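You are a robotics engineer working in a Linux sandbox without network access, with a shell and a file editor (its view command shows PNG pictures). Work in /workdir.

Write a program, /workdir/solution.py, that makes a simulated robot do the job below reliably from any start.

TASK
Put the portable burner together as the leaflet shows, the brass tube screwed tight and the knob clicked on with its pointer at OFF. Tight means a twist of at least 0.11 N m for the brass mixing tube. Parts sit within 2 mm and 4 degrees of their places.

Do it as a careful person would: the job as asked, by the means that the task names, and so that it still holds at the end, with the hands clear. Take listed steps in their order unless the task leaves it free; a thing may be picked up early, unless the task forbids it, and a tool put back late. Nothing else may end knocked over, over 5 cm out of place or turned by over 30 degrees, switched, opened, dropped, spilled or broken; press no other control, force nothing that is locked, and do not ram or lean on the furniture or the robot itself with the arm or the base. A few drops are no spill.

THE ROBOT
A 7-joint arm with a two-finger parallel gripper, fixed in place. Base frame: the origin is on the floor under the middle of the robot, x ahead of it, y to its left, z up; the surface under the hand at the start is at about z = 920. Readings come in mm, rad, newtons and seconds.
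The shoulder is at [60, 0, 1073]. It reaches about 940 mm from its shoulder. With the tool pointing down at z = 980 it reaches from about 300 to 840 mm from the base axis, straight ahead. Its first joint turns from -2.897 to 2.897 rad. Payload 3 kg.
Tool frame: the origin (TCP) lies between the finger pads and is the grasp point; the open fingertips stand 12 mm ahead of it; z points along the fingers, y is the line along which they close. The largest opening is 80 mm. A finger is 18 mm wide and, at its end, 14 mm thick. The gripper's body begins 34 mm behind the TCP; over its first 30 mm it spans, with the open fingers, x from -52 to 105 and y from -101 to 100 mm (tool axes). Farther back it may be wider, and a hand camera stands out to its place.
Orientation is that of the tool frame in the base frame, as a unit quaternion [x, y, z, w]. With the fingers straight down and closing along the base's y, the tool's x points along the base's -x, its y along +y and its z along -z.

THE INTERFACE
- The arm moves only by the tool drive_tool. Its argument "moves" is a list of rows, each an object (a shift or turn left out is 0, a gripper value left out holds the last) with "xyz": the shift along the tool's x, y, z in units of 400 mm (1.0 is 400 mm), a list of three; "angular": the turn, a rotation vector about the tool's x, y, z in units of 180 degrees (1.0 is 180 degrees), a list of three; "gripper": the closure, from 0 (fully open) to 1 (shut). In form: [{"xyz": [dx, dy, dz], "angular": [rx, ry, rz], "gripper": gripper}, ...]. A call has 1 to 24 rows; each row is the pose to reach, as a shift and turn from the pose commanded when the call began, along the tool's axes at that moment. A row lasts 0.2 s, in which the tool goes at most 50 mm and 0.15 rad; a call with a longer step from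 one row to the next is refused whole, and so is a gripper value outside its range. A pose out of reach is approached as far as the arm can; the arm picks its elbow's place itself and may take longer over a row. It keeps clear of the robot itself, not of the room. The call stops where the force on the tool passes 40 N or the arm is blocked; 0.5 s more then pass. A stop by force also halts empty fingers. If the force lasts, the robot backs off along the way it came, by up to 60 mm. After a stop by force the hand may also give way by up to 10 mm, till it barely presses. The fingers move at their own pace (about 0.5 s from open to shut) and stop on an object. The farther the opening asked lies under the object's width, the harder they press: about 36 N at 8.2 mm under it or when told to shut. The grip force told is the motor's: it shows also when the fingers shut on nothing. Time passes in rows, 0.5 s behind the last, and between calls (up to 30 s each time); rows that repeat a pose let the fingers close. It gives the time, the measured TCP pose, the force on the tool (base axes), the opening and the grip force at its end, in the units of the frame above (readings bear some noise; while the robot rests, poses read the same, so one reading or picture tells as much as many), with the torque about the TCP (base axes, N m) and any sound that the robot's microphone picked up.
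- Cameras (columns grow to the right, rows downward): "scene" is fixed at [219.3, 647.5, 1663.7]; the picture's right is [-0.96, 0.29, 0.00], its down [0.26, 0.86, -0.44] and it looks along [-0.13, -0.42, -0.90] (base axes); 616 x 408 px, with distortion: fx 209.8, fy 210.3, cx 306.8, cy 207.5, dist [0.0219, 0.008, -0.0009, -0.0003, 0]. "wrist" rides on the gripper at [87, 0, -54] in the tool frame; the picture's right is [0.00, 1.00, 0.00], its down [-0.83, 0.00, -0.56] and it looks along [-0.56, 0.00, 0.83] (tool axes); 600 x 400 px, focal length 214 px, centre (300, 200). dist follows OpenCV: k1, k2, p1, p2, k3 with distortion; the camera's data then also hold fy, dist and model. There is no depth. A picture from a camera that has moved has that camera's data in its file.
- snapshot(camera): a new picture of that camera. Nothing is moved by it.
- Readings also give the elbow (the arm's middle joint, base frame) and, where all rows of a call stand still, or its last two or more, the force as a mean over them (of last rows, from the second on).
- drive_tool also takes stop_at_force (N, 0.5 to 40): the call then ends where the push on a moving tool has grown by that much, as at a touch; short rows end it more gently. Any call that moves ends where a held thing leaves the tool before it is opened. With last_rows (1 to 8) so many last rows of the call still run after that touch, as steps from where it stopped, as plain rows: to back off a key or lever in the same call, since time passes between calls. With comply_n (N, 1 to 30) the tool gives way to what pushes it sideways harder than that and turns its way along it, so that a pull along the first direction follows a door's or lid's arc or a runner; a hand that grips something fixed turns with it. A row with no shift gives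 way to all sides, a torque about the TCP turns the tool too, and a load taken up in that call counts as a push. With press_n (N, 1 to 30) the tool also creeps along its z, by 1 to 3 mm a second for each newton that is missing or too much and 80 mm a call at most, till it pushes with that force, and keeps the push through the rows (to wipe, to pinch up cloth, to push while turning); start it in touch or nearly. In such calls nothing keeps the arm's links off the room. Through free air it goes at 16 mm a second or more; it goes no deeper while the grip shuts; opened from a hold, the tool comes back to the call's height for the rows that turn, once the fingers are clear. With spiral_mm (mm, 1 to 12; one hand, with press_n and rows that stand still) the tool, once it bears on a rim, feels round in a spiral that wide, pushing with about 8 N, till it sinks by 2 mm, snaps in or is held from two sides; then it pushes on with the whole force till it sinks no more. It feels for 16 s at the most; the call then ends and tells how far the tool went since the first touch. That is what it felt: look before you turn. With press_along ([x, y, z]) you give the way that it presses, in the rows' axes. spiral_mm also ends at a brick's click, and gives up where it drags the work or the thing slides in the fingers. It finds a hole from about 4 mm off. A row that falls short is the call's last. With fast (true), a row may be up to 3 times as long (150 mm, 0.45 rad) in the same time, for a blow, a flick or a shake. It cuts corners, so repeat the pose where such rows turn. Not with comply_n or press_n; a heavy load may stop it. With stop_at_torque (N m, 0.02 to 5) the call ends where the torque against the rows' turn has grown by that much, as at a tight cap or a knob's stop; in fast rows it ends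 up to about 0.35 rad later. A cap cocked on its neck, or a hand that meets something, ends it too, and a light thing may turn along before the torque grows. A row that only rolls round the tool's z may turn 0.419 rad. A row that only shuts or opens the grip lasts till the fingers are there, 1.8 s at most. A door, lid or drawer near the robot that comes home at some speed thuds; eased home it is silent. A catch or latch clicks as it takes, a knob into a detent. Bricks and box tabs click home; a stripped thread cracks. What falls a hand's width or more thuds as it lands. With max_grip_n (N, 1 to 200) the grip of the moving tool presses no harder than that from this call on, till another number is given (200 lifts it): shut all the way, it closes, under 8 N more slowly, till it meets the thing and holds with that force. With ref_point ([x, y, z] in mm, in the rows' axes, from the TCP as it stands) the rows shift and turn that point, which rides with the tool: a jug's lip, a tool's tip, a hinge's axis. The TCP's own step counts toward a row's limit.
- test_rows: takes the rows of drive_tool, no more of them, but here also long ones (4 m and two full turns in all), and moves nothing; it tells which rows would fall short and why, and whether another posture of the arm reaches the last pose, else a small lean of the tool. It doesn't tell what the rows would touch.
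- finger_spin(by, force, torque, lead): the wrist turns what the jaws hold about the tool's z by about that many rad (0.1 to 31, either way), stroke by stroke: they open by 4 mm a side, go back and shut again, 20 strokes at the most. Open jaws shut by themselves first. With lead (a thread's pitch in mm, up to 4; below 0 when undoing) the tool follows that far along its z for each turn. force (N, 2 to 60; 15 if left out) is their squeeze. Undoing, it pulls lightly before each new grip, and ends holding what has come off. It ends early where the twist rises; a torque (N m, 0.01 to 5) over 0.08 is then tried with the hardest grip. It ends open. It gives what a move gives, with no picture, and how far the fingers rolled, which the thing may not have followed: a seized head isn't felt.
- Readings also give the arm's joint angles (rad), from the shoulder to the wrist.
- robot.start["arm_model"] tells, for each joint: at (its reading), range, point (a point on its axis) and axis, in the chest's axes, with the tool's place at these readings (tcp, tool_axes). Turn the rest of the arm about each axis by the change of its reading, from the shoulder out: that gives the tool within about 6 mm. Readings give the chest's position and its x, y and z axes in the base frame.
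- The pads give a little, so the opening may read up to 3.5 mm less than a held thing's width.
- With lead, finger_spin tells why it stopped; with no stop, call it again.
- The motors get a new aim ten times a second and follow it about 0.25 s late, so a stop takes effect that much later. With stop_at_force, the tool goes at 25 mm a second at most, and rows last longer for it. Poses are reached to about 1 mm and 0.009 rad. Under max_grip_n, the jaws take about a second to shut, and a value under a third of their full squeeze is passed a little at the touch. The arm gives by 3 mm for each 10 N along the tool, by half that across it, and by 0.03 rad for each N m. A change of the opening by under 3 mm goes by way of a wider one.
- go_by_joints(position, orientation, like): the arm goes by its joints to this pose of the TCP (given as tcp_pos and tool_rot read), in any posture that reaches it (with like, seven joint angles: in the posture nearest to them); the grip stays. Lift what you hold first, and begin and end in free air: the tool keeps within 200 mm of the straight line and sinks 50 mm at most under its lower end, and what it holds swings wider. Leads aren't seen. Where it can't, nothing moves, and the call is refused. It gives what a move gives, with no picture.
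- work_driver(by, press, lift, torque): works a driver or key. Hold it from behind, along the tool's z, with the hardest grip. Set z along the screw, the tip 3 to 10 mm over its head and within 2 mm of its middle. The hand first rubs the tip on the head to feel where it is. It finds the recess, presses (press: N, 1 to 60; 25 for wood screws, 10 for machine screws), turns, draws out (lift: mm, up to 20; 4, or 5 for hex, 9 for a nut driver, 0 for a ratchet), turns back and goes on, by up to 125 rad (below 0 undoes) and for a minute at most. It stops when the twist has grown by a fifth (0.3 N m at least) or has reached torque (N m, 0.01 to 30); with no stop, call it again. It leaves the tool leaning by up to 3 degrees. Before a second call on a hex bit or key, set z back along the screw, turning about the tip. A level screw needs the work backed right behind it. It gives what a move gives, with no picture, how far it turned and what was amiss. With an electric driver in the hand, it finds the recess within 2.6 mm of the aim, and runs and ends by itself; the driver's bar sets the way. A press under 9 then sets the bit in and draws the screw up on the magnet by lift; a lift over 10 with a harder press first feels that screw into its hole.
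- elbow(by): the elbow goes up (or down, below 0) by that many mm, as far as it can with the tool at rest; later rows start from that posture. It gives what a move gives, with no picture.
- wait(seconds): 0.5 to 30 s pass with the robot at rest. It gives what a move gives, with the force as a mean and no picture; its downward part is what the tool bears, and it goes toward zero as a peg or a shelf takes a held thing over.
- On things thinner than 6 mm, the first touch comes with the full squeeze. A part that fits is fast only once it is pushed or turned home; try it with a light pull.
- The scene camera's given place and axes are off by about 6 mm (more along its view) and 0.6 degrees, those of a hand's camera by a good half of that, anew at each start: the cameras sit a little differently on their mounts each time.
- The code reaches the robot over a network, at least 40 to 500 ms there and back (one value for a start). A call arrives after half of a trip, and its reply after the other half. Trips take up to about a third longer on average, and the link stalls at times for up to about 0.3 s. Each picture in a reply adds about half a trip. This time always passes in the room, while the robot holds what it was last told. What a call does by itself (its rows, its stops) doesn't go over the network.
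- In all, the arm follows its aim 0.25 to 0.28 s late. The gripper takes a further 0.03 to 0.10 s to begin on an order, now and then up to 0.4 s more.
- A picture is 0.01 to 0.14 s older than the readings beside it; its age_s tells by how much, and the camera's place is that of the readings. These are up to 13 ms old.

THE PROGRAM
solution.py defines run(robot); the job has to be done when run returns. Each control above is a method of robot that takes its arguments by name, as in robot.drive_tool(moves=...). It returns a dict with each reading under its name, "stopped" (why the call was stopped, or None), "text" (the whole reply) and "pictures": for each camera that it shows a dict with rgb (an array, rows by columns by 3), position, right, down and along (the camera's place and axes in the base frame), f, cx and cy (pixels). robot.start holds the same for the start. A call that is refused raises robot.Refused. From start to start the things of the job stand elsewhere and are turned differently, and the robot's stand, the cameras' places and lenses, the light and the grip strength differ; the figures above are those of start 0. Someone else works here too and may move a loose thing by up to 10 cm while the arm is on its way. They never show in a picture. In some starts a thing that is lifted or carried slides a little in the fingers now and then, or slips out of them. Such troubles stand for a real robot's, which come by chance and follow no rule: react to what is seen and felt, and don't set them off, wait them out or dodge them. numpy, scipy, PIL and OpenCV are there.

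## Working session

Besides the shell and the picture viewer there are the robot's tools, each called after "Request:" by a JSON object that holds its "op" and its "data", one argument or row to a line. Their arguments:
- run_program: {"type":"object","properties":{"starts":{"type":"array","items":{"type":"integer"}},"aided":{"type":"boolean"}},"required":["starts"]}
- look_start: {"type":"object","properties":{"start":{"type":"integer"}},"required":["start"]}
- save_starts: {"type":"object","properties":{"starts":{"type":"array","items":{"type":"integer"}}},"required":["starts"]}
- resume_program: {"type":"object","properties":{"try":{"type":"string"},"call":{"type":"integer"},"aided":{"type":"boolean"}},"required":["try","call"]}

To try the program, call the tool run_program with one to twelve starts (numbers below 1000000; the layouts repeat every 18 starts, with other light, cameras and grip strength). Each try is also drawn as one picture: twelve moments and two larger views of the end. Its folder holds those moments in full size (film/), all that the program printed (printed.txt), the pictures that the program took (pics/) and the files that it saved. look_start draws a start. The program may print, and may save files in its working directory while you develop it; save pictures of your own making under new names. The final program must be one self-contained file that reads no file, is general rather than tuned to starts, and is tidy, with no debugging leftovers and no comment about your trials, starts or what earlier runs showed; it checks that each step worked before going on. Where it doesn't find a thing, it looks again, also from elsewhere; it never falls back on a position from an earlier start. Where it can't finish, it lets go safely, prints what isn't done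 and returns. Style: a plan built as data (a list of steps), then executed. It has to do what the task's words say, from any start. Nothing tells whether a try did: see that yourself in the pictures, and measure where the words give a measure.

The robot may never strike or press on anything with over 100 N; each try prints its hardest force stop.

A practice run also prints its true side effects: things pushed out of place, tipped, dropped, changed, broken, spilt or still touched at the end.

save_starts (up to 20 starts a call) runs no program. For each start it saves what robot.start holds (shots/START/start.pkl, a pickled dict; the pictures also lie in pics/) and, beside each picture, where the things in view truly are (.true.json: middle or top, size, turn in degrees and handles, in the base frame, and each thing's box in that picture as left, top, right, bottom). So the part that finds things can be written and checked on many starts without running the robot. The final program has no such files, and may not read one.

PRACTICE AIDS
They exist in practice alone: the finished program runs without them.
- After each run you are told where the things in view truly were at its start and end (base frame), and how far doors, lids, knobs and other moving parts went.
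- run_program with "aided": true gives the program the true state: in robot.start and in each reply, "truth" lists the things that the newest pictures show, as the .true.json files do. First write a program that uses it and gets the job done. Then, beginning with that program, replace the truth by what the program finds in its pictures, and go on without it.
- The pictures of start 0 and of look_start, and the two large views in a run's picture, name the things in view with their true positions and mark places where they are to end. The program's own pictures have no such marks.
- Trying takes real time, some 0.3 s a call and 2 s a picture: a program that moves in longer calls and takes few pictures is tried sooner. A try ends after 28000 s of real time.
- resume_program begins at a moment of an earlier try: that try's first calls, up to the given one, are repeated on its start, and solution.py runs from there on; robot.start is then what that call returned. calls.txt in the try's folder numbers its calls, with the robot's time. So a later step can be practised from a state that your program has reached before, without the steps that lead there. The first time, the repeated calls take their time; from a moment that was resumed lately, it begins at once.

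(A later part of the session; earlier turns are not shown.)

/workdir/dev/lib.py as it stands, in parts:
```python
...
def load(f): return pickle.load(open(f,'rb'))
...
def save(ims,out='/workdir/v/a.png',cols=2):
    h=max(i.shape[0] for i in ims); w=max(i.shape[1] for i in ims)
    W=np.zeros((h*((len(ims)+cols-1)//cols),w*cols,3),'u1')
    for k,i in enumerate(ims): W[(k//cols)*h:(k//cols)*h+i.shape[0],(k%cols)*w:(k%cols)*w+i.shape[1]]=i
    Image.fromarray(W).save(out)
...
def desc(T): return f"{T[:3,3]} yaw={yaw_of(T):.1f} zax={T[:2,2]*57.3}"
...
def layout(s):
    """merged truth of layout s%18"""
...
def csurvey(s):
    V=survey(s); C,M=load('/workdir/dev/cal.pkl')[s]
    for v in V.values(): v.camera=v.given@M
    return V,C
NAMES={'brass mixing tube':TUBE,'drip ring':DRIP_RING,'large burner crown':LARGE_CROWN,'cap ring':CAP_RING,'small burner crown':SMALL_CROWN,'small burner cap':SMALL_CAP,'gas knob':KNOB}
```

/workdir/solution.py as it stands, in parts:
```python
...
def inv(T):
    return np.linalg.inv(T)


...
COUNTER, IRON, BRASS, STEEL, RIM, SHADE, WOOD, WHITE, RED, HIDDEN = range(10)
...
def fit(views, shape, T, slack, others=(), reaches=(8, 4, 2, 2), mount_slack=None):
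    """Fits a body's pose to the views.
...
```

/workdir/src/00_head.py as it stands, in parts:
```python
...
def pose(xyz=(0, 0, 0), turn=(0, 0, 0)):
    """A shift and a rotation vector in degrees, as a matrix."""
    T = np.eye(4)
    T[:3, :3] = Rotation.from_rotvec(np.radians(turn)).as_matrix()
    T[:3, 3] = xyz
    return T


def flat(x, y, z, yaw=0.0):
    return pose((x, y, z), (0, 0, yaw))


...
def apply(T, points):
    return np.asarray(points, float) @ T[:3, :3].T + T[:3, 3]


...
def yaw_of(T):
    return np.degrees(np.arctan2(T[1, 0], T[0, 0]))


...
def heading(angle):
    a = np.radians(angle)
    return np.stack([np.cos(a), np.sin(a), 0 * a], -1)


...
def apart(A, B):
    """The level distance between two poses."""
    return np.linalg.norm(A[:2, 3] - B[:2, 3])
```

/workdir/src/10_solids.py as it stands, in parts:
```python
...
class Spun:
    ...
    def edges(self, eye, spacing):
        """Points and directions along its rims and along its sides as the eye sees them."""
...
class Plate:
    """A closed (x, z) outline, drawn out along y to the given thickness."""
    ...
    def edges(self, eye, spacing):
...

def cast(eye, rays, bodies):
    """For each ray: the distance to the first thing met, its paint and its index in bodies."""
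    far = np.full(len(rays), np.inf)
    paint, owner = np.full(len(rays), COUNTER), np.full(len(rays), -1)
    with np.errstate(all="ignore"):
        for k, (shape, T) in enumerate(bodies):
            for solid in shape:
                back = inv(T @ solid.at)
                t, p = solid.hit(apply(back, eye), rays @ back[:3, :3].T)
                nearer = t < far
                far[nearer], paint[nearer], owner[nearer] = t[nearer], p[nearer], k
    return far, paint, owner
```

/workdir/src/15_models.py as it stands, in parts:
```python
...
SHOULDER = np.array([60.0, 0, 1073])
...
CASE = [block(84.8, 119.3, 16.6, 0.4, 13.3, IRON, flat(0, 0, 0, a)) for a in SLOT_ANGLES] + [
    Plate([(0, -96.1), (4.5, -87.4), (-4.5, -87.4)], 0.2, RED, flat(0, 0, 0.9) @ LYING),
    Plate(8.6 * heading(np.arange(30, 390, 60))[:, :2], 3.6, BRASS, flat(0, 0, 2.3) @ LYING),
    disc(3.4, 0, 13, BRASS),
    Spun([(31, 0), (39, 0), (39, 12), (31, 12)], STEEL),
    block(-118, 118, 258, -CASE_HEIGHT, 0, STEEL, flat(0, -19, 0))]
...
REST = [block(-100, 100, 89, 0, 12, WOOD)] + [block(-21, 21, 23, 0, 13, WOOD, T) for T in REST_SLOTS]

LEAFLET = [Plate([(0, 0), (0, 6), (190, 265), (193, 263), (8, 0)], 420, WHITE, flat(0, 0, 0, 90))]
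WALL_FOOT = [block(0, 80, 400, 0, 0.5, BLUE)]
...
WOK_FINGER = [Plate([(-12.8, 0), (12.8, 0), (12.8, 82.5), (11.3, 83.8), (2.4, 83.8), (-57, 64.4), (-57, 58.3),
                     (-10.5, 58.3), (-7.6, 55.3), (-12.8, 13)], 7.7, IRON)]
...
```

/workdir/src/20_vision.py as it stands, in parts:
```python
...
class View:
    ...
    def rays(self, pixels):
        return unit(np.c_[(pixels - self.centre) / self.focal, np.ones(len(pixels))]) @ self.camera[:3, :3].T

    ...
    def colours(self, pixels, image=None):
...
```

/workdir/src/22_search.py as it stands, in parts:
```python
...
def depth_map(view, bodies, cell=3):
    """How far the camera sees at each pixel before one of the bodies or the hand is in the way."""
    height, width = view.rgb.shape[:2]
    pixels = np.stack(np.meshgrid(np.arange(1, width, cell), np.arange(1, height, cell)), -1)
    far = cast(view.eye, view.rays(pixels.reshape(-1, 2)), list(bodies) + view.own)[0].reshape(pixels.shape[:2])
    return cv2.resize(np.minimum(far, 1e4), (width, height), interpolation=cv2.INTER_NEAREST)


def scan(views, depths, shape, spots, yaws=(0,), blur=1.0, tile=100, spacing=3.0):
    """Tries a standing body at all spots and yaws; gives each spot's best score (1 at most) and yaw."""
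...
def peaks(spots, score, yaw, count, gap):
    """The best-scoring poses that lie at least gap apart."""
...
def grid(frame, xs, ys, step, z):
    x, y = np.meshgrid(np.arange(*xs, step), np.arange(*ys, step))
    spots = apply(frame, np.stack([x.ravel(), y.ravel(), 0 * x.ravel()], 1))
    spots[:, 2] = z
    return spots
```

View /workdir/v/a.png

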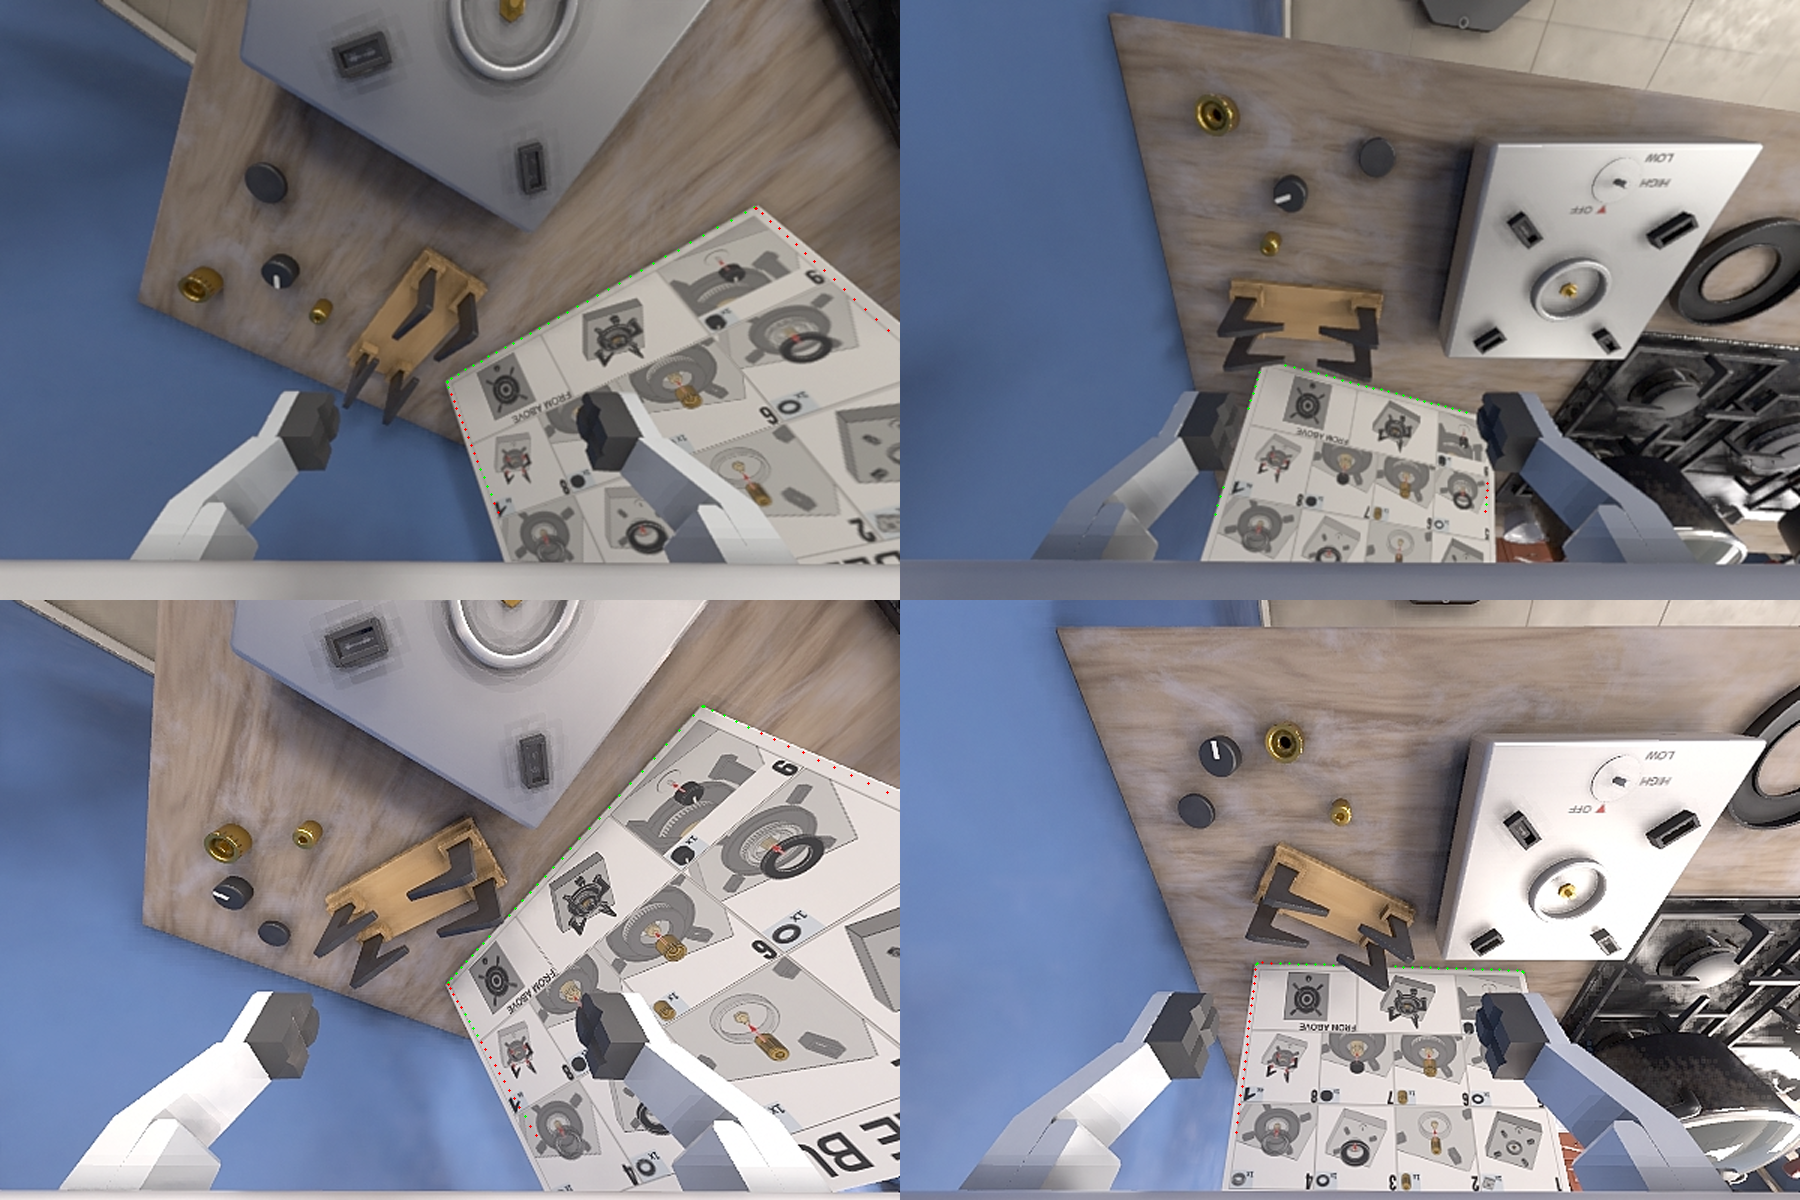

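```bash
cd /workdir && cat > /tmp/a.py <<'E'
exec(open('/workdir/dev/lib.py').read())
ims=[]
for s in (18,28,21,31):
    V,C=csurvey(s); L=layout(s); T=L['portable burner leaflet']@pose((0,-92,0))
    bodies=[(CASE,C),(REST,L['finger rest'])]+[(WOK_FINGER,T) for T in L['wok']]
    vs=[V['side'],V['right'],V['mid'],V['left'],V['c0'],V['c1']]
    for d in (120,130,140,150,160,170,180):
        sh=[Plate([(0, 0), (0, 3), (d, 265), (d+3, 263), (6, 0)], 420, WHITE, flat(0, 0, 0, 90))]
        f=fit(vs,sh,T,[5,8,0,0,0,3],bodies,reaches=(10,6,4,3)); print(s,d,desc(inv(T)@f.pose),round(f.share,2),f.count)
E
python3 /tmp/a.py
```

```text
18 120 [-0.06  0.26  0.  ] yaw=0.2 zax=[0. 0.] 0.84 249
18 130 [-0.27  0.19  0.  ] yaw=0.1 zax=[0. 0.] 0.89 251
18 140 [-0.79 -0.08  0.  ] yaw=0.1 zax=[0. 0.] 0.84 250
18 150 [-1.84  0.25  0.  ] yaw=0.2 zax=[0. 0.] 0.77 248
18 160 [-2.5   0.34  0.  ] yaw=0.3 zax=[0. 0.] 0.72 248
18 170 [-2.52  0.36  0.  ] yaw=0.2 zax=[0. 0.] 0.71 246
18 180 [-2.55  0.34  0.  ] yaw=0.2 zax=[0. 0.] 0.7 246
28 120 [-0.91  1.46  0.  ] yaw=-0.2 zax=[0. 0.] 0.68 281
28 130 [-0.9  1.3  0. ] yaw=-0.2 zax=[0. 0.] 0.72 277
28 140 [-0.93  0.68  0.  ] yaw=-0.5 zax=[0. 0.] 0.73 276
28 150 [-0.72  0.02  0.  ] yaw=-0.8 zax=[0. 0.] 0.67 273
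28 160 [-0.36  0.38  0.  ] yaw=-0.7 zax=[0. 0.] 0.61 269
28 170 [-0.08  0.77  0.  ] yaw=-0.5 zax=[0. 0.] 0.57 270
28 180 [0.11 0.89 0.  ] yaw=-0.4 zax=[0. 0.] 0.58 267
21 120 [-0.62  1.94  0.  ] yaw=0.4 zax=[0. 0.] 0.76 217
21 130 [-0.91  1.67  0.  ] yaw=0.1 zax=[0. 0.] 0.68 217
21 140 [-1.21  1.72  0.  ] yaw=-0.1 zax=[0. 0.] 0.65 217
21 150 [-1.19  1.94  0.  ] yaw=0.2 zax=[0. 0.] 0.62 216
21 160 [-1.19  2.04  0.  ] yaw=0.3 zax=[0. 0.] 0.63 217
21 170 [-1.27  2.08  0.  ] yaw=0.3 zax=[0. 0.] 0.63 217
21 180 [-1.29  2.13  0.  ] yaw=0.3 zax=[0. 0.] 0.63 217
31 120 [ 0.78 -0.39  0.  ] yaw=0.4 zax=[0. 0.] 0.87 258
31 130 [ 0.65 -0.48  0.  ] yaw=0.4 zax=[0. 0.] 0.89 257
31 140 [ 0.44 -0.61  0.  ] yaw=0.4 zax=[0. 0.] 0.85 255
31 150 [ 0.15 -0.48  0.  ] yaw=0.4 zax=[0. 0.] 0.76 256
31 160 [-0.12 -0.42  0.  ] yaw=0.5 zax=[0. 0.] 0.77 257
31 170 [-0.4  -0.37  0.  ] yaw=0.5 zax=[0. 0.] 0.76 256
31 180 [-0.64 -0.36  0.  ] yaw=0.5 zax=[0. 0.] 0.74 255
```

```bash
cd /workdir && python3 - <<'E'
p='src/15_models.py'; s=open(p).read()
s=s.replace("[(0, 0), (0, 6), (190, 265), (193, 263), (8, 0)]","[(0, 0), (0, 3), (127, 266), (130, 264), (6, 0)]")
open(p,'w').write(s)
p='src/22_search.py'; s=open(p).read()
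s=s.rstrip('\n')+'''


def likeness(views, shape, T, others):
    """How well the colours within and around a body's outline suit its paints, from 0 to 1."""
    tally = {}
    for view in views:
        corners = view.pixels(apply(T, rim_points(shape, 20)))
        low, high = np.maximum(corners.min(0) - 12, 0), np.minimum(corners.max(0) + 12, view.rgb.shape[1::-1])
        pixels = np.stack(np.meshgrid(np.arange(low[0], high[0]), np.arange(low[1], high[1])), -1)
        if not pixels.size:
            continue
        bodies = [(shape, T)] + list(others) + view.own
        _, paint, owner = (a.reshape(pixels.shape[:2]) for a in cast(view.eye, view.rays(pixels.reshape(-1, 2)), bodies))
        away = ndimage.distance_transform_edt(owner != 0)
        around = (owner < 0) & (away > 4) & (away < 12)
        if not (owner == 0).any() or around.sum() < 20:
            continue
        colour = np.log(view.colours(pixels) + 4)
        ratio = colour - np.median(colour[around], 0)
        light, warm = ratio.mean(2), ratio[..., 0] - ratio[..., 2]
        judged = (owner == 0) | (owner < 0) & (away > 1.5) & (away <= 4)
        for kind, (dark, bright, cold, hot) in TINTS.items():
            suits = (light > dark) & (light < bright) & (warm > cold) & (warm < hot)
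            tally.setdefault(kind, []).extend(suits[judged & (paint == kind)])
    return min([np.mean(suits) for suits in tally.values() if len(suits) > 5], default=0.0)


def turn_to_pointer(views, T):
    """Turns a knob's pose so that its x lies along the white bar on its top."""
    angles = np.arange(0, 360, 3)
    points = apply(T, np.arange(4, 15, 2)[:, None, None] * heading(angles) + (0, 0, 22))
    light = sum(view.colours(view.pixels(points)).mean((0, 2)) for view in views)
    return T @ flat(0, 0, 0, angles[ndimage.gaussian_filter1d(light, 3, mode="wrap").argmax()])


'''
open(p,'w').write(s)
p='src/10_solids.py'; s=open(p).read()
s=s.replace('''def cast(eye''','''def rim_points(shape, spacing):
    """Points along all edges of a shape."""
    return np.concatenate([apply(solid.at, solid.edges(np.zeros(3), spacing)[0]) for solid in shape])


def cast(eye''')
open(p,'w').write(s)
E
cat > dev/t_find.py <<'E'
exec(open('/workdir/dev/lib.py').read())
def job(s):
    out=[]
    V,C=csurvey(s); L=layout(s); t0=time.time()
    bodies=[(CASE,C)]
    vs=[V['right'],V['side']]
    dm=[depth_map(v,bodies) for v in vs]
    spots=grid(C,(380,560),(0,1),3,920); sc,yw=scan(vs,dm,WALL_FOOT,spots,yaw_of(C)+np.arange(-14,15,2),1.5,400)
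    k,W=peaks(spots,sc,yw,1,10)[0]; f=fit(vs,WALL_FOOT,W,[5,0,0,0,0,2],bodies); W=f.pose
    out.append(f"{s} wall {k:.2f} {f.share:.2f} {(inv(C)@W)[0,3]:.0f} yaw {yaw_of(W):.1f} shoulder {-apply(inv(W),SHOULDER)[0]:.0f} t={time.time()-t0:.0f}")
    bodies+=[(REST,L['finger rest'])]+[(WOK_FINGER,T) for T in L['wok']]
    dm=[depth_map(v,bodies) for v in vs]
    spots=grid(C,(80,300),(120,380),6,920); sc,yw=scan(vs,dm,LEAFLET,spots,yaw_of(C)+np.arange(-28,22,3),2,120)
    k,F=peaks(spots,sc,yw,1,10)[0]; f=fit(vs,LEAFLET,F,[8,8,0,0,0,3],bodies); F=f.pose
    out[-1]+=f" | leaflet {k:.2f} {f.share:.2f} {desc(inv(L['portable burner leaflet'])@F)[:32]} t={time.time()-t0:.0f}"
    bodies.append((LEAFLET,F))
    for n in ('drip ring','large burner crown','cap ring','small burner crown','brass mixing tube','gas knob','small burner cap'):
        shape=NAMES[n]; left='ring' in n or 'large' in n
        vs=[V['left']] if left else [V['right'],V['side']]
        spots=grid(C,(-760,-130),(-260,140),3,920) if left else grid(C,(-60,480),(-260,320),3,920)
        dm=[depth_map(v,bodies) for v in vs]
        sc,yw=scan(vs,dm,shape[:1],spots,(0,),1.0)
        res=[]
        for k,T in peaks(spots,sc,yw,6,15):
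            f=fit(vs,shape[:1],T,[3,3,0,0,0,0],bodies,(3,2)); T=f.pose
            if 'knob' in n: T=turn_to_pointer(vs,T)
            res.append((likeness(vs,shape,T,bodies),k,f.share,apart(T,L[n]),T))
        res.sort(key=lambda r:-r[0]*r[1])
        out.append(f"   {n:19s} "+' '.join(f"[{a:.2f} {b:.2f} {c:.2f} d={d:.0f}]" for a,b,c,d,_ in res[:3])+(' MISS' if res[0][3]>4 else '')+f" t={time.time()-t0:.0f}")
        bodies.append((shape,L[n]))
    return '\n'.join(out)
from multiprocessing import Pool
with Pool(2) as p:
    for r in p.imap(job,[int(a) for a in sys.argv[1:]] or range(18,36)): print(r,flush=True)
E
OMP_NUM_THREADS=1 python3 dev/t_find.py > /tmp/o.txt; grep wall /tmp/o.txt; for n in drip large "cap ring" "small burner crown" tube knob "burner cap"; do grep "$n" /tmp/o.txt; done
```

```text
18 wall 0.14 0.21 483 yaw -90.1 shoulder 527 t=1 | leaflet 0.70 0.83 [  0.44 -91.99   0.  ] yaw=0.1 z t=7
19 wall 0.12 0.20 462 yaw -90.1 shoulder 428 t=1 | leaflet 0.69 0.82 [  0.78 -93.02   0.  ] yaw=0.3 z t=6
20 wall 0.15 0.22 483 yaw -90.1 shoulder 428 t=1 | leaflet 0.71 0.86 [ -0.72 -91.35   0.  ] yaw=-0.0  t=7
21 wall 0.15 0.19 486 yaw -45.0 shoulder 486 t=1 | leaflet 0.64 0.91 [ -0.53 -91.58   0.  ] yaw=0.3 z t=7
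22 wall 0.13 0.21 485 yaw -45.0 shoulder 436 t=1 | leaflet 0.69 0.92 [ -0.44 -90.71   0.  ] yaw=-0.1  t=7
23 wall 0.13 0.26 478 yaw -90.1 shoulder 477 t=1 | leaflet 0.61 0.84 [ -0.23 -92.25   0.  ] yaw=0.5 z t=6
24 wall 0.11 0.22 472 yaw -90.1 shoulder 427 t=1 | leaflet 0.69 0.75 [  0.54 -91.84   0.  ] yaw=0.2 z t=7
25 wall 0.13 0.24 475 yaw -90.1 shoulder 477 t=1 | leaflet 0.68 0.83 [ -0.43 -92.21   0.  ] yaw=0.2 z t=6
26 wall 0.12 0.22 484 yaw -90.0 shoulder 427 t=1 | leaflet 0.70 0.85 [ -0.66 -92.33   0.  ] yaw=0.2 z t=6
27 wall 0.15 0.22 478 yaw -90.0 shoulder 476 t=1 | leaflet 0.69 0.93 [ -1.15 -92.9    0.  ] yaw=-0.2  t=6
28 wall 0.10 0.24 493 yaw -45.0 shoulder 485 t=1 | leaflet 0.62 0.72 [ -0.93 -93.35   0.  ] yaw=-0.0  t=7
29 wall 0.13 0.24 479 yaw -90.0 shoulder 478 t=1 | leaflet 0.69 0.91 [ -0.1  -92.14   0.  ] yaw=0.5 z t=6
30 wall 0.14 0.22 482 yaw -45.0 shoulder 486 t=1 | leaflet 0.67 0.81 [  1.04 -92.6    0.  ] yaw=0.4 z t=6
31 wall 0.13 0.24 467 yaw -90.1 shoulder 477 t=1 | leaflet 0.71 0.88 [  0.68 -92.6    0.  ] yaw=0.4 z t=6
32 wall 0.14 0.25 478 yaw -90.0 shoulder 478 t=1 | leaflet 0.69 0.90 [ -1.63 -92.55   0.  ] yaw=-0.4  t=6
33 wall 0.14 0.20 485 yaw -45.1 shoulder 435 t=1 | leaflet 0.69 0.86 [ -0.34 -89.97   0.  ] yaw=0.0 z t=6
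34 wall 0.11 0.24 476 yaw -90.1 shoulder 578 t=1 | leaflet 0.68 0.86 [  0.68 -90.88   0.  ] yaw=0.2 z t=5
35 wall 0.14 0.22 477 yaw -90.0 shoulder 578 t=1 | leaflet 0.69 0.84 [ -1.18 -91.83   0.  ] yaw=0.3 z t=5
   drip ring           [0.92 0.73 0.97 d=1] [0.73 0.36 0.23 d=11] [0.71 0.32 0.22 d=11] t=12
   drip ring           [0.98 0.71 0.99 d=1] [0.69 0.33 0.26 d=13] [0.61 0.32 0.25 d=16] t=11
   drip ring           [0.96 0.73 0.97 d=1] [0.62 0.32 0.21 d=15] [0.65 0.29 0.18 d=15] t=11
   drip ring           [0.99 0.70 0.95 d=1] [0.72 0.31 0.28 d=11] [0.64 0.32 0.17 d=15] t=12
   drip ring           [0.95 0.73 1.00 d=1] [0.68 0.31 0.18 d=14] [0.66 0.30 0.22 d=14] t=12
   drip ring           [0.98 0.70 0.97 d=1] [0.68 0.33 0.26 d=12] [0.65 0.34 0.19 d=14] t=11
   drip ring           [0.98 0.70 0.95 d=1] [0.69 0.32 0.17 d=12] [0.62 0.31 0.18 d=16] t=11
   drip ring           [0.97 0.72 0.99 d=1] [0.66 0.33 0.20 d=15] [0.63 0.32 0.20 d=15] t=11
   drip ring           [0.96 0.71 0.97 d=1] [0.60 0.28 0.27 d=14] [0.61 0.28 0.31 d=15] t=11
   drip ring           [0.97 0.72 0.97 d=0] [0.63 0.27 0.26 d=11] [0.62 0.24 0.21 d=16] t=11
   drip ring           [0.96 0.72 1.00 d=1] [0.64 0.27 0.24 d=14] [0.60 0.27 0.25 d=13] t=12
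   drip ring           [0.98 0.72 0.98 d=1] [0.65 0.32 0.29 d=14] [0.65 0.28 0.23 d=16] t=11
   drip ring           [0.98 0.72 0.97 d=0] [0.63 0.30 0.21 d=16] [0.61 0.29 0.28 d=14] t=11
   drip ring           [0.98 0.71 0.96 d=1] [0.61 0.27 0.18 d=18] [0.62 0.25 0.24 d=14] t=11
   drip ring           [0.98 0.72 0.98 d=0] [0.66 0.29 0.19 d=13] [0.61 0.29 0.16 d=15] t=11
   drip ring           [0.97 0.72 0.98 d=1] [0.69 0.33 0.19 d=12] [0.67 0.32 0.18 d=14] t=11
   drip ring           [0.97 0.72 0.99 d=0] [0.64 0.35 0.20 d=14] [0.68 0.31 0.19 d=13] t=8
   drip ring           [0.96 0.72 0.98 d=0] [0.68 0.32 0.14 d=13] [0.65 0.31 0.18 d=14] t=9
   large burner crown  [0.81 0.66 1.00 d=1] [0.52 0.10 0.22 d=76] [0.42 0.10 0.03 d=74] t=18
   large burner crown  [0.78 0.66 0.98 d=1] [0.41 0.12 0.29 d=15] [0.44 0.10 0.17 d=75] t=18
   large burner crown  [0.83 0.68 1.00 d=0] [0.37 0.13 0.35 d=16] [0.50 0.10 0.17 d=75] t=18
   large burner crown  [0.77 0.68 0.97 d=1] [0.35 0.13 0.20 d=16] [0.31 0.12 0.25 d=15] t=20
   large burner crown  [0.85 0.69 1.00 d=0] [0.32 0.12 0.33 d=16] [0.33 0.10 0.28 d=16] t=20
   large burner crown  [0.77 0.63 0.97 d=2] [0.38 0.12 0.31 d=15] [0.43 0.09 0.14 d=74] t=18
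   large burner crown  [0.83 0.65 0.96 d=1] [0.37 0.11 0.24 d=15] [0.33 0.11 0.29 d=15] t=17
   large burner crown  [0.82 0.68 1.00 d=1] [0.35 0.15 0.26 d=15] [0.37 0.12 0.22 d=17] t=16
   large burner crown  [0.84 0.68 0.96 d=1] [0.40 0.14 0.37 d=15] [0.32 0.14 0.35 d=15] t=18
   large burner crown  [0.75 0.68 0.99 d=1] [0.35 0.13 0.40 d=15] [0.28 0.12 0.36 d=17] t=17
   large burner crown  [0.74 0.69 1.00 d=1] [0.35 0.14 0.35 d=15] [0.30 0.14 0.36 d=16] t=19
   large burner crown  [0.78 0.67 1.00 d=1] [0.29 0.15 0.35 d=16] [0.29 0.12 0.31 d=16] t=16
   large burner crown  [0.83 0.70 0.97 d=1] [0.30 0.15 0.31 d=18] [0.31 0.12 0.36 d=15] t=18
   large burner crown  [0.79 0.65 0.98 d=1] [0.35 0.17 0.35 d=15] [0.31 0.15 0.29 d=16] t=17
   large burner crown  [0.83 0.64 0.99 d=1] [0.34 0.14 0.29 d=15] [0.34 0.12 0.26 d=16] t=17
   large burner crown  [0.85 0.65 0.97 d=1] [0.36 0.13 0.30 d=16] [0.33 0.10 0.30 d=15] t=18
   large burner crown  [0.80 0.57 0.97 d=1] [0.51 0.12 0.24 d=16] [0.33 0.13 0.37 d=15] t=14
   large burner crown  [0.72 0.67 1.00 d=2] [0.39 0.11 0.29 d=16] [0.36 0.10 0.35 d=14] t=15
   cap ring            [0.80 0.65 0.93 d=1] [0.66 0.50 0.34 d=19] [0.61 0.42 0.35 d=18] t=22
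   cap ring            [0.76 0.58 0.82 d=0] [0.48 0.47 0.29 d=18] [0.46 0.38 0.28 d=19] t=22
   cap ring            [0.82 0.60 0.81 d=0] [0.55 0.47 0.22 d=15] [0.62 0.40 0.30 d=20] t=23
   cap ring            [0.79 0.58 0.81 d=0] [0.62 0.43 0.20 d=18] [0.50 0.35 0.24 d=20] t=24
   cap ring            [0.88 0.61 0.90 d=1] [0.42 0.46 0.35 d=19] [0.46 0.41 0.25 d=21] t=24
   cap ring            [0.89 0.63 0.88 d=1] [0.60 0.51 0.24 d=16] [0.77 0.33 0.45 d=153] t=21
   cap ring            [0.86 0.60 0.84 d=1] [0.53 0.44 0.26 d=18] [0.70 0.32 0.52 d=211] t=21
   cap ring            [0.79 0.58 0.78 d=0] [0.57 0.46 0.36 d=19] [0.46 0.43 0.33 d=18] t=20
   cap ring            [0.82 0.54 0.37 d=3] [0.77 0.37 0.64 d=156] [0.57 0.42 0.33 d=18] t=22
   cap ring            [0.76 0.59 0.90 d=1] [0.61 0.43 0.28 d=18] [0.69 0.33 0.75 d=205] t=21
   cap ring            [0.79 0.61 0.90 d=0] [0.54 0.45 0.35 d=19] [0.55 0.44 0.33 d=19] t=23
   cap ring            [0.77 0.62 0.86 d=1] [0.56 0.48 0.27 d=19] [0.49 0.42 0.32 d=19] t=19
   cap ring            [0.80 0.61 0.86 d=0] [0.61 0.45 0.38 d=18] [0.55 0.39 0.37 d=19] t=23
   cap ring            [0.70 0.50 0.80 d=0] [0.54 0.40 0.31 d=19] [0.45 0.31 0.18 d=19] t=22
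   cap ring            [0.77 0.60 0.88 d=1] [0.54 0.48 0.33 d=19] [0.59 0.40 0.28 d=20] t=21
   cap ring            [0.82 0.60 0.83 d=0] [0.52 0.43 0.23 d=21] [0.47 0.37 0.29 d=19] t=22
   cap ring            [0.81 0.61 0.86 d=1] [0.63 0.47 0.26 d=18] [0.76 0.34 0.30 d=231] t=18
   cap ring            [0.83 0.57 0.80 d=1] [0.55 0.45 0.28 d=19] [0.49 0.44 0.29 d=18] t=18
   small burner crown  [0.91 0.74 0.99 d=1] [0.84 0.44 0.80 d=206] [0.94 0.39 0.50 d=249] t=24
   small burner crown  [0.90 0.65 0.63 d=1] [0.84 0.47 0.62 d=176] [0.93 0.42 1.00 d=194] t=26
   small burner crown  [0.96 0.74 0.90 d=2] [0.95 0.41 1.00 d=164] [0.78 0.39 0.62 d=139] t=26
   small burner crown  [0.84 0.74 0.97 d=2] [0.92 0.53 0.70 d=108] [0.93 0.41 0.72 d=162] t=28
   small burner crown  [0.94 0.73 0.86 d=1] [0.86 0.39 0.79 d=287] [0.72 0.42 0.85 d=274] t=26
   small burner crown  [0.88 0.74 0.97 d=1] [0.84 0.49 0.56 d=97] [0.94 0.39 0.78 d=192] t=24
   small burner crown  [0.88 0.73 0.81 d=1] [0.93 0.41 0.71 d=118] [0.71 0.40 0.40 d=81] t=23
   small burner crown  [0.90 0.57 0.57 d=1] [0.78 0.42 0.62 d=298] [0.56 0.45 0.47 d=263] t=22
   small burner crown  [0.95 0.72 0.94 d=1] [0.72 0.40 0.50 d=191] [0.66 0.43 0.53 d=218] t=25
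   small burner crown  [0.87 0.72 0.92 d=1] [0.81 0.47 0.75 d=198] [0.92 0.41 0.56 d=238] t=25
   small burner crown  [0.88 0.72 0.92 d=1] [0.82 0.47 1.00 d=185] [0.86 0.39 0.77 d=241] t=26
   small burner crown  [0.92 0.75 1.00 d=1] [0.87 0.48 0.79 d=110] [0.95 0.40 0.00 d=163] t=23
   small burner crown  [0.88 0.76 0.99 d=1] [0.86 0.51 0.76 d=221] [0.79 0.43 0.71 d=262] t=25
   small burner crown  [0.93 0.75 1.00 d=1] [0.80 0.45 0.83 d=174] [0.67 0.43 0.71 d=126] t=24
   small burner crown  [0.89 0.70 0.91 d=1] [0.91 0.39 0.66 d=245] [0.66 0.45 0.61 d=287] t=25
   small burner crown  [0.94 0.73 0.84 d=3] [0.83 0.43 0.70 d=262] [0.75 0.45 0.37 d=9] t=25
   small burner crown  [0.93 0.70 0.96 d=0] [0.91 0.48 0.64 d=225] [0.96 0.43 0.50 d=270] t=20
   small burner crown  [0.91 0.72 0.96 d=0] [0.76 0.43 0.58 d=191] [0.60 0.38 0.50 d=237] t=21
   brass mixing tube   [0.86 0.61 0.82 d=0] [1.00 0.44 1.00 d=139] [0.91 0.43 0.00 d=88] t=28
   brass mixing tube   [0.97 0.63 0.66 d=0] [0.98 0.54 0.00 d=84] [0.90 0.36 1.00 d=202] t=29
   brass mixing tube   [0.93 0.65 0.70 d=0] [0.79 0.55 0.90 d=326] [0.76 0.44 0.91 d=241] t=30
   brass mixing tube   [0.79 0.59 0.56 d=1] [0.91 0.49 0.93 d=83] [0.91 0.46 0.92 d=76] t=32
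   brass mixing tube   [0.94 0.59 0.85 d=1] [0.85 0.49 1.00 d=299] [0.74 0.39 1.00 d=195] t=29
   brass mixing tube   [0.88 0.64 0.71 d=0] [0.99 0.51 0.97 d=203] [0.92 0.51 0.91 d=208] t=27
   brass mixing tube   [0.88 0.65 0.64 d=1] [0.93 0.51 0.83 d=259] [0.62 0.46 0.92 d=261] t=27
   brass mixing tube   [0.93 0.61 0.69 d=1] [0.96 0.39 1.00 d=175] [0.56 0.50 1.00 d=266] t=26
   brass mixing tube   [0.89 0.67 0.84 d=0] [0.95 0.46 0.80 d=190] [0.68 0.35 0.61 d=164] t=29
   brass mixing tube   [0.91 0.65 0.78 d=1] [0.93 0.49 0.92 d=66] [0.86 0.39 1.00 d=176] t=29
   brass mixing tube   [0.84 0.72 0.94 d=0] [0.83 0.47 0.90 d=145] [0.78 0.45 0.98 d=92] t=31
   brass mixing tube   [0.91 0.66 0.76 d=0] [0.99 0.50 1.00 d=175] [0.93 0.47 0.81 d=183] t=26
   brass mixing tube   [0.95 0.69 0.82 d=0] [0.96 0.43 1.00 d=209] [0.89 0.41 0.68 d=222] t=29
   brass mixing tube   [0.95 0.51 1.00 d=288] [0.87 0.50 0.74 d=1] [0.94 0.44 0.96 d=286] MISS t=28
   brass mixing tube   [0.92 0.66 0.66 d=3] [0.92 0.45 1.00 d=93] [0.81 0.43 1.00 d=106] t=29
   brass mixing tube   [0.77 0.63 0.53 d=1] [0.89 0.54 0.90 d=351] [0.91 0.39 0.33 d=205] t=29
   brass mixing tube   [0.92 0.55 0.60 d=2] [0.87 0.45 0.88 d=54] [0.95 0.41 1.00 d=219] t=23
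   brass mixing tube   [0.92 0.63 0.75 d=2] [0.93 0.46 0.72 d=61] [0.93 0.38 0.81 d=61] t=25
   gas knob            [0.85 0.68 0.92 d=1] [0.14 0.47 0.49 d=218] [0.08 0.70 0.64 d=99] t=31
   gas knob            [0.84 0.68 0.97 d=0] [0.75 0.42 0.50 d=187] [0.36 0.41 0.35 d=35] t=32
   gas knob            [0.84 0.72 0.91 d=2] [0.68 0.45 0.35 d=220] [0.70 0.42 0.24 d=20] t=34
   gas knob            [0.83 0.61 0.75 d=2] [0.69 0.38 0.42 d=287] [0.68 0.37 0.28 d=339] t=36
   gas knob            [0.87 0.75 0.96 d=1] [0.75 0.43 0.46 d=285] [0.00 0.68 0.48 d=68] t=32
   gas knob            [0.87 0.77 0.98 d=1] [0.05 0.45 0.30 d=162] [0.03 0.40 0.28 d=19] t=30
   gas knob            [0.88 0.76 0.94 d=0] [0.15 0.42 0.26 d=214] [0.00 0.67 0.56 d=228] t=29
   gas knob            [0.92 0.70 0.92 d=0] [0.64 0.39 0.56 d=159] [0.00 0.69 0.46 d=254] t=30
   gas knob            [0.91 0.75 1.00 d=1] [0.56 0.40 0.40 d=290] [0.19 0.39 0.36 d=281] t=32
   gas knob            [0.91 0.74 0.96 d=1] [0.77 0.43 0.48 d=163] [0.05 0.41 0.29 d=182] t=32
   gas knob            [0.90 0.76 0.98 d=1] [0.58 0.41 0.35 d=255] [0.02 0.70 0.49 d=67] t=35
   gas knob            [0.91 0.74 0.96 d=0] [0.70 0.40 0.47 d=143] [0.58 0.43 0.49 d=146] t=30
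   gas knob            [0.94 0.81 1.00 d=0] [0.63 0.40 0.45 d=242] [0.25 0.43 0.49 d=240] t=32
   gas knob            [0.89 0.70 0.95 d=0] [0.74 0.42 0.55 d=214] [0.23 0.42 0.34 d=251] t=32
   gas knob            [0.87 0.73 0.95 d=1] [0.00 0.56 0.61 d=162] [0.00 0.45 0.94 d=225] t=33
   gas knob            [0.80 0.75 0.97 d=1] [0.00 0.71 0.70 d=103] [0.00 0.50 0.67 d=140] t=33
   gas knob            [0.85 0.73 0.98 d=1] [0.62 0.45 0.29 d=198] [0.00 0.67 0.68 d=142] t=27
   gas knob            [0.89 0.77 0.98 d=1] [0.79 0.40 0.41 d=270] [0.00 0.69 0.62 d=255] t=28
   small burner cap    [0.95 0.73 0.92 d=1] [0.56 0.71 0.88 d=100] [0.72 0.42 0.50 d=97] t=35
   small burner cap    [0.94 0.78 0.99 d=1] [0.65 0.72 0.91 d=109] [0.80 0.42 0.46 d=192] t=36
   small burner cap    [0.97 0.77 0.98 d=2] [0.78 0.44 0.44 d=157] [0.48 0.67 0.82 d=117] t=38
   small burner cap    [0.90 0.65 0.73 d=1] [0.66 0.69 0.69 d=281] [0.52 0.42 0.35 d=290] t=40
   small burner cap    [0.92 0.77 1.00 d=1] [0.62 0.70 0.72 d=71] [0.81 0.45 0.51 d=313] t=36
   small burner cap    [0.98 0.74 0.93 d=1] [0.78 0.67 0.94 d=98] [0.76 0.44 0.45 d=127] t=33
   small burner cap    [0.91 0.77 0.99 d=0] [0.71 0.68 0.84 d=233] [0.83 0.49 0.36 d=229] t=34
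   small burner cap    [0.87 0.77 1.00 d=1] [0.86 0.67 0.86 d=256] [0.70 0.42 0.37 d=335] t=34
   small burner cap    [0.93 0.79 1.00 d=0] [0.78 0.69 0.86 d=107] [0.76 0.43 0.32 d=10] t=36
   small burner cap    [0.97 0.78 1.00 d=1] [0.86 0.70 0.84 d=179] [0.77 0.44 0.49 d=326] t=36
   small burner cap    [0.93 0.81 1.00 d=1] [0.57 0.67 0.76 d=70] [0.78 0.42 0.52 d=285] t=38
   small burner cap    [0.81 0.69 0.87 d=94] [0.77 0.56 0.69 d=1] [0.62 0.45 0.59 d=103] MISS t=34
   small burner cap    [0.96 0.80 1.00 d=0] [1.00 0.72 0.75 d=73] [0.85 0.43 0.55 d=245] t=36
   small burner cap    [0.92 0.79 1.00 d=1] [0.91 0.72 0.77 d=237] [0.75 0.51 0.47 d=228] t=35
   small burner cap    [0.71 0.73 0.77 d=162] [0.88 0.48 0.46 d=4] [0.80 0.51 0.38 d=175] MISS t=37
   small burner cap    [0.92 0.69 0.82 d=1] [0.82 0.45 0.62 d=124] [0.45 0.70 1.00 d=102] t=36
   small burner cap    [0.97 0.67 0.85 d=1] [0.72 0.51 0.58 d=149] [0.54 0.68 0.93 d=142] t=31
   small burner cap    [0.90 0.79 1.00 d=1] [0.75 0.71 0.79 d=258] [0.80 0.43 0.26 d=11] t=31
```

```bash
cd /workdir && ls runs/012_start1/film runs/013_start18/film | head -40; python3 -c "
import pickle
s=pickle.load(open('shots/0/start.pkl','rb')); print(s['arm_model']); print(s.keys())
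from PIL import Image
import glob
print([Image.open(f).size for f in glob.glob('runs/012_start1/film/*')])"
```

```text
runs/012_start1/film:
00_213s.png
01_226s.png
02_226s.png
03_238s.png
04_238s.png
05_252s.png
06_252s.png
07_265s.png
08_265s.png
09_280s.png
10_280s.png
11_281s.png

runs/013_start18/film:
00_0s.png
01_0s.png
02_7s.png
03_7s.png
04_7s.png
05_13s.png
06_13s.png
07_19s.png
08_19s.png
09_19s.png
10_23s.png
11_23s.png
{'at': [-0.37053, -0.46635, -0.05061, 2.14675, -0.02286, 1.46084, -0.41312], 'range': [[-2.86234, 2.86234], [-1.72788, 1.72788], [-2.86234, 2.86234], [0.10472, 3.03687], [-2.86234, 2.86234], [-0.57596, 3.12414], [-3.64774, 2.07694]], 'point': [[60.0, 0.0, 0.0], [60.0, 0.0, 0.0], [-72.5, 51.5, 282.2], [-5.4, 20.9, 319.3], [351.7, -137.7, 359.1], [351.7, -137.7, 359.1], [432.3, -173.0, 252.1]], 'axis': [[0.0, 0.0, 1.0], [0.3622, 0.9321, 0.0], [-0.4192, 0.1629, 0.8932], [0.4038, 0.9146, 0.0227], [0.9103, -0.3991, -0.1098], [0.4016, 0.9158, 0.0001], [-0.0001, 0.0001, -1.0]], 'slides': [False, False, False, False, False, False, False], 'tcp': [432.3, -173.0, 152.1], 'tool_axes': [[-1.0, 0.0001, 0.0001], [0.0001, 1.0, 0.0001], [-0.0001, 0.0001, -1.0]]}
dict_keys(['stopped', 'text', 'clock', 'tcp_pos', 'tool_rot', 'wrist_force', 'moment', 'finger_gap', 'grip_force', 'joint angles', 'elbow', 'chest position', 'chest axes', 'pictures', 'arm_model'])
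[(640, 400), (640, 400), (640, 400), (640, 400), (640, 400), (640, 400), (640, 400), (640, 400), (640, 400), (640, 400), (640, 400), (640, 400)]
```

View /workdir/runs/012_start1/film.png

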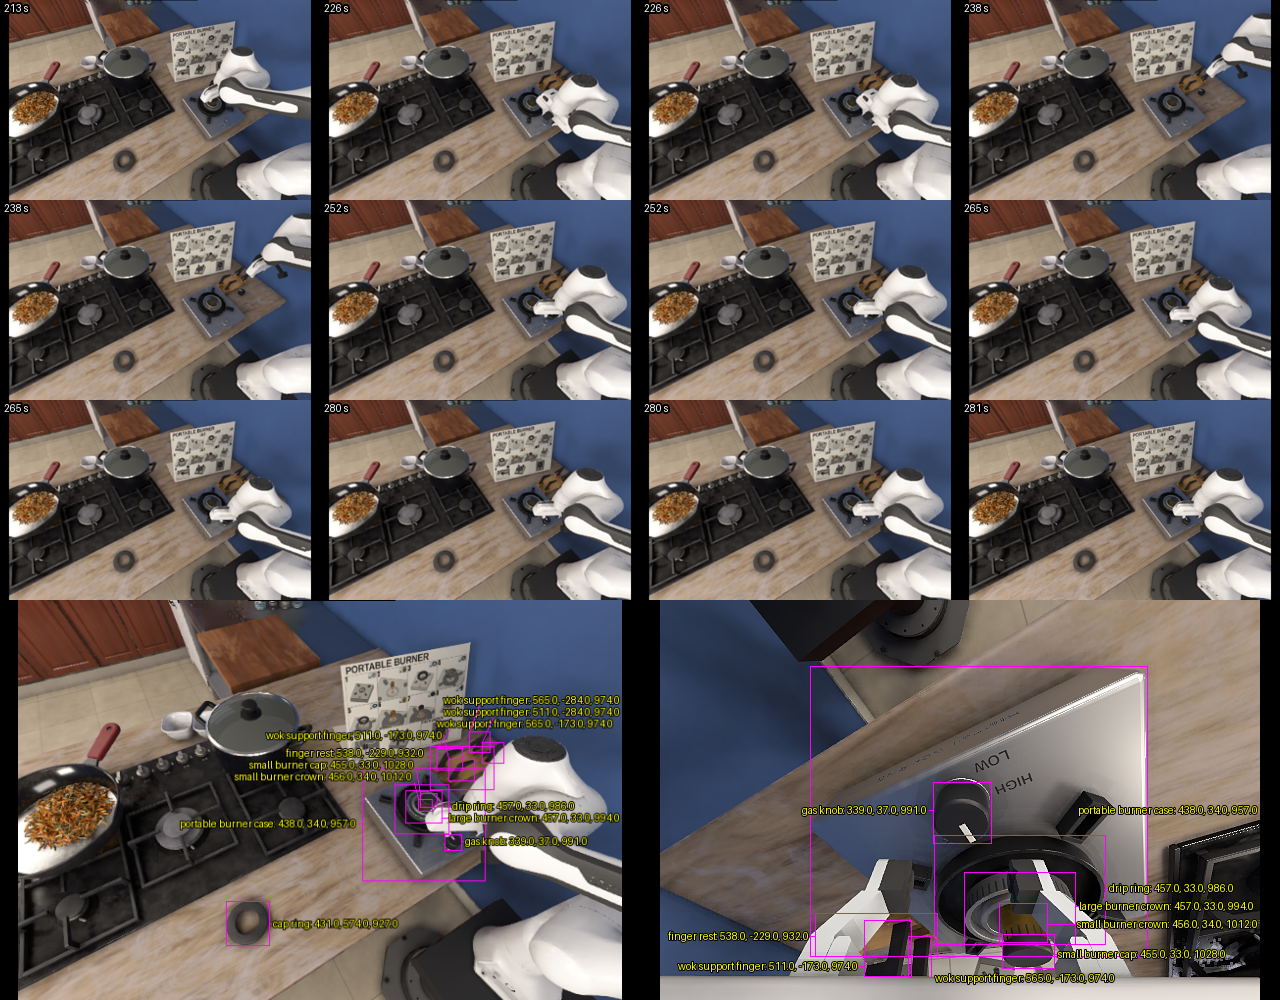

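```bash
cd /workdir && python3 - <<'E'
from PIL import Image
import glob
fs=['runs/012_start1/film/03_238s.png','runs/012_start1/film/00_213s.png']+sorted(glob.glob('runs/013_start18/film/*'))[::3]+sorted(glob.glob('runs/013_start21/film/*'))[::4]
W=Image.new('RGB',(1920,1500))
for k,f in enumerate(fs[:9]):
    W.paste(Image.open(f).crop((320,0,640,250)).resize((640,500),Image.LANCZOS),((k%3)*640,(k//3)*500))
W.save('v/a.png')
E
```

```text
(no output)
```

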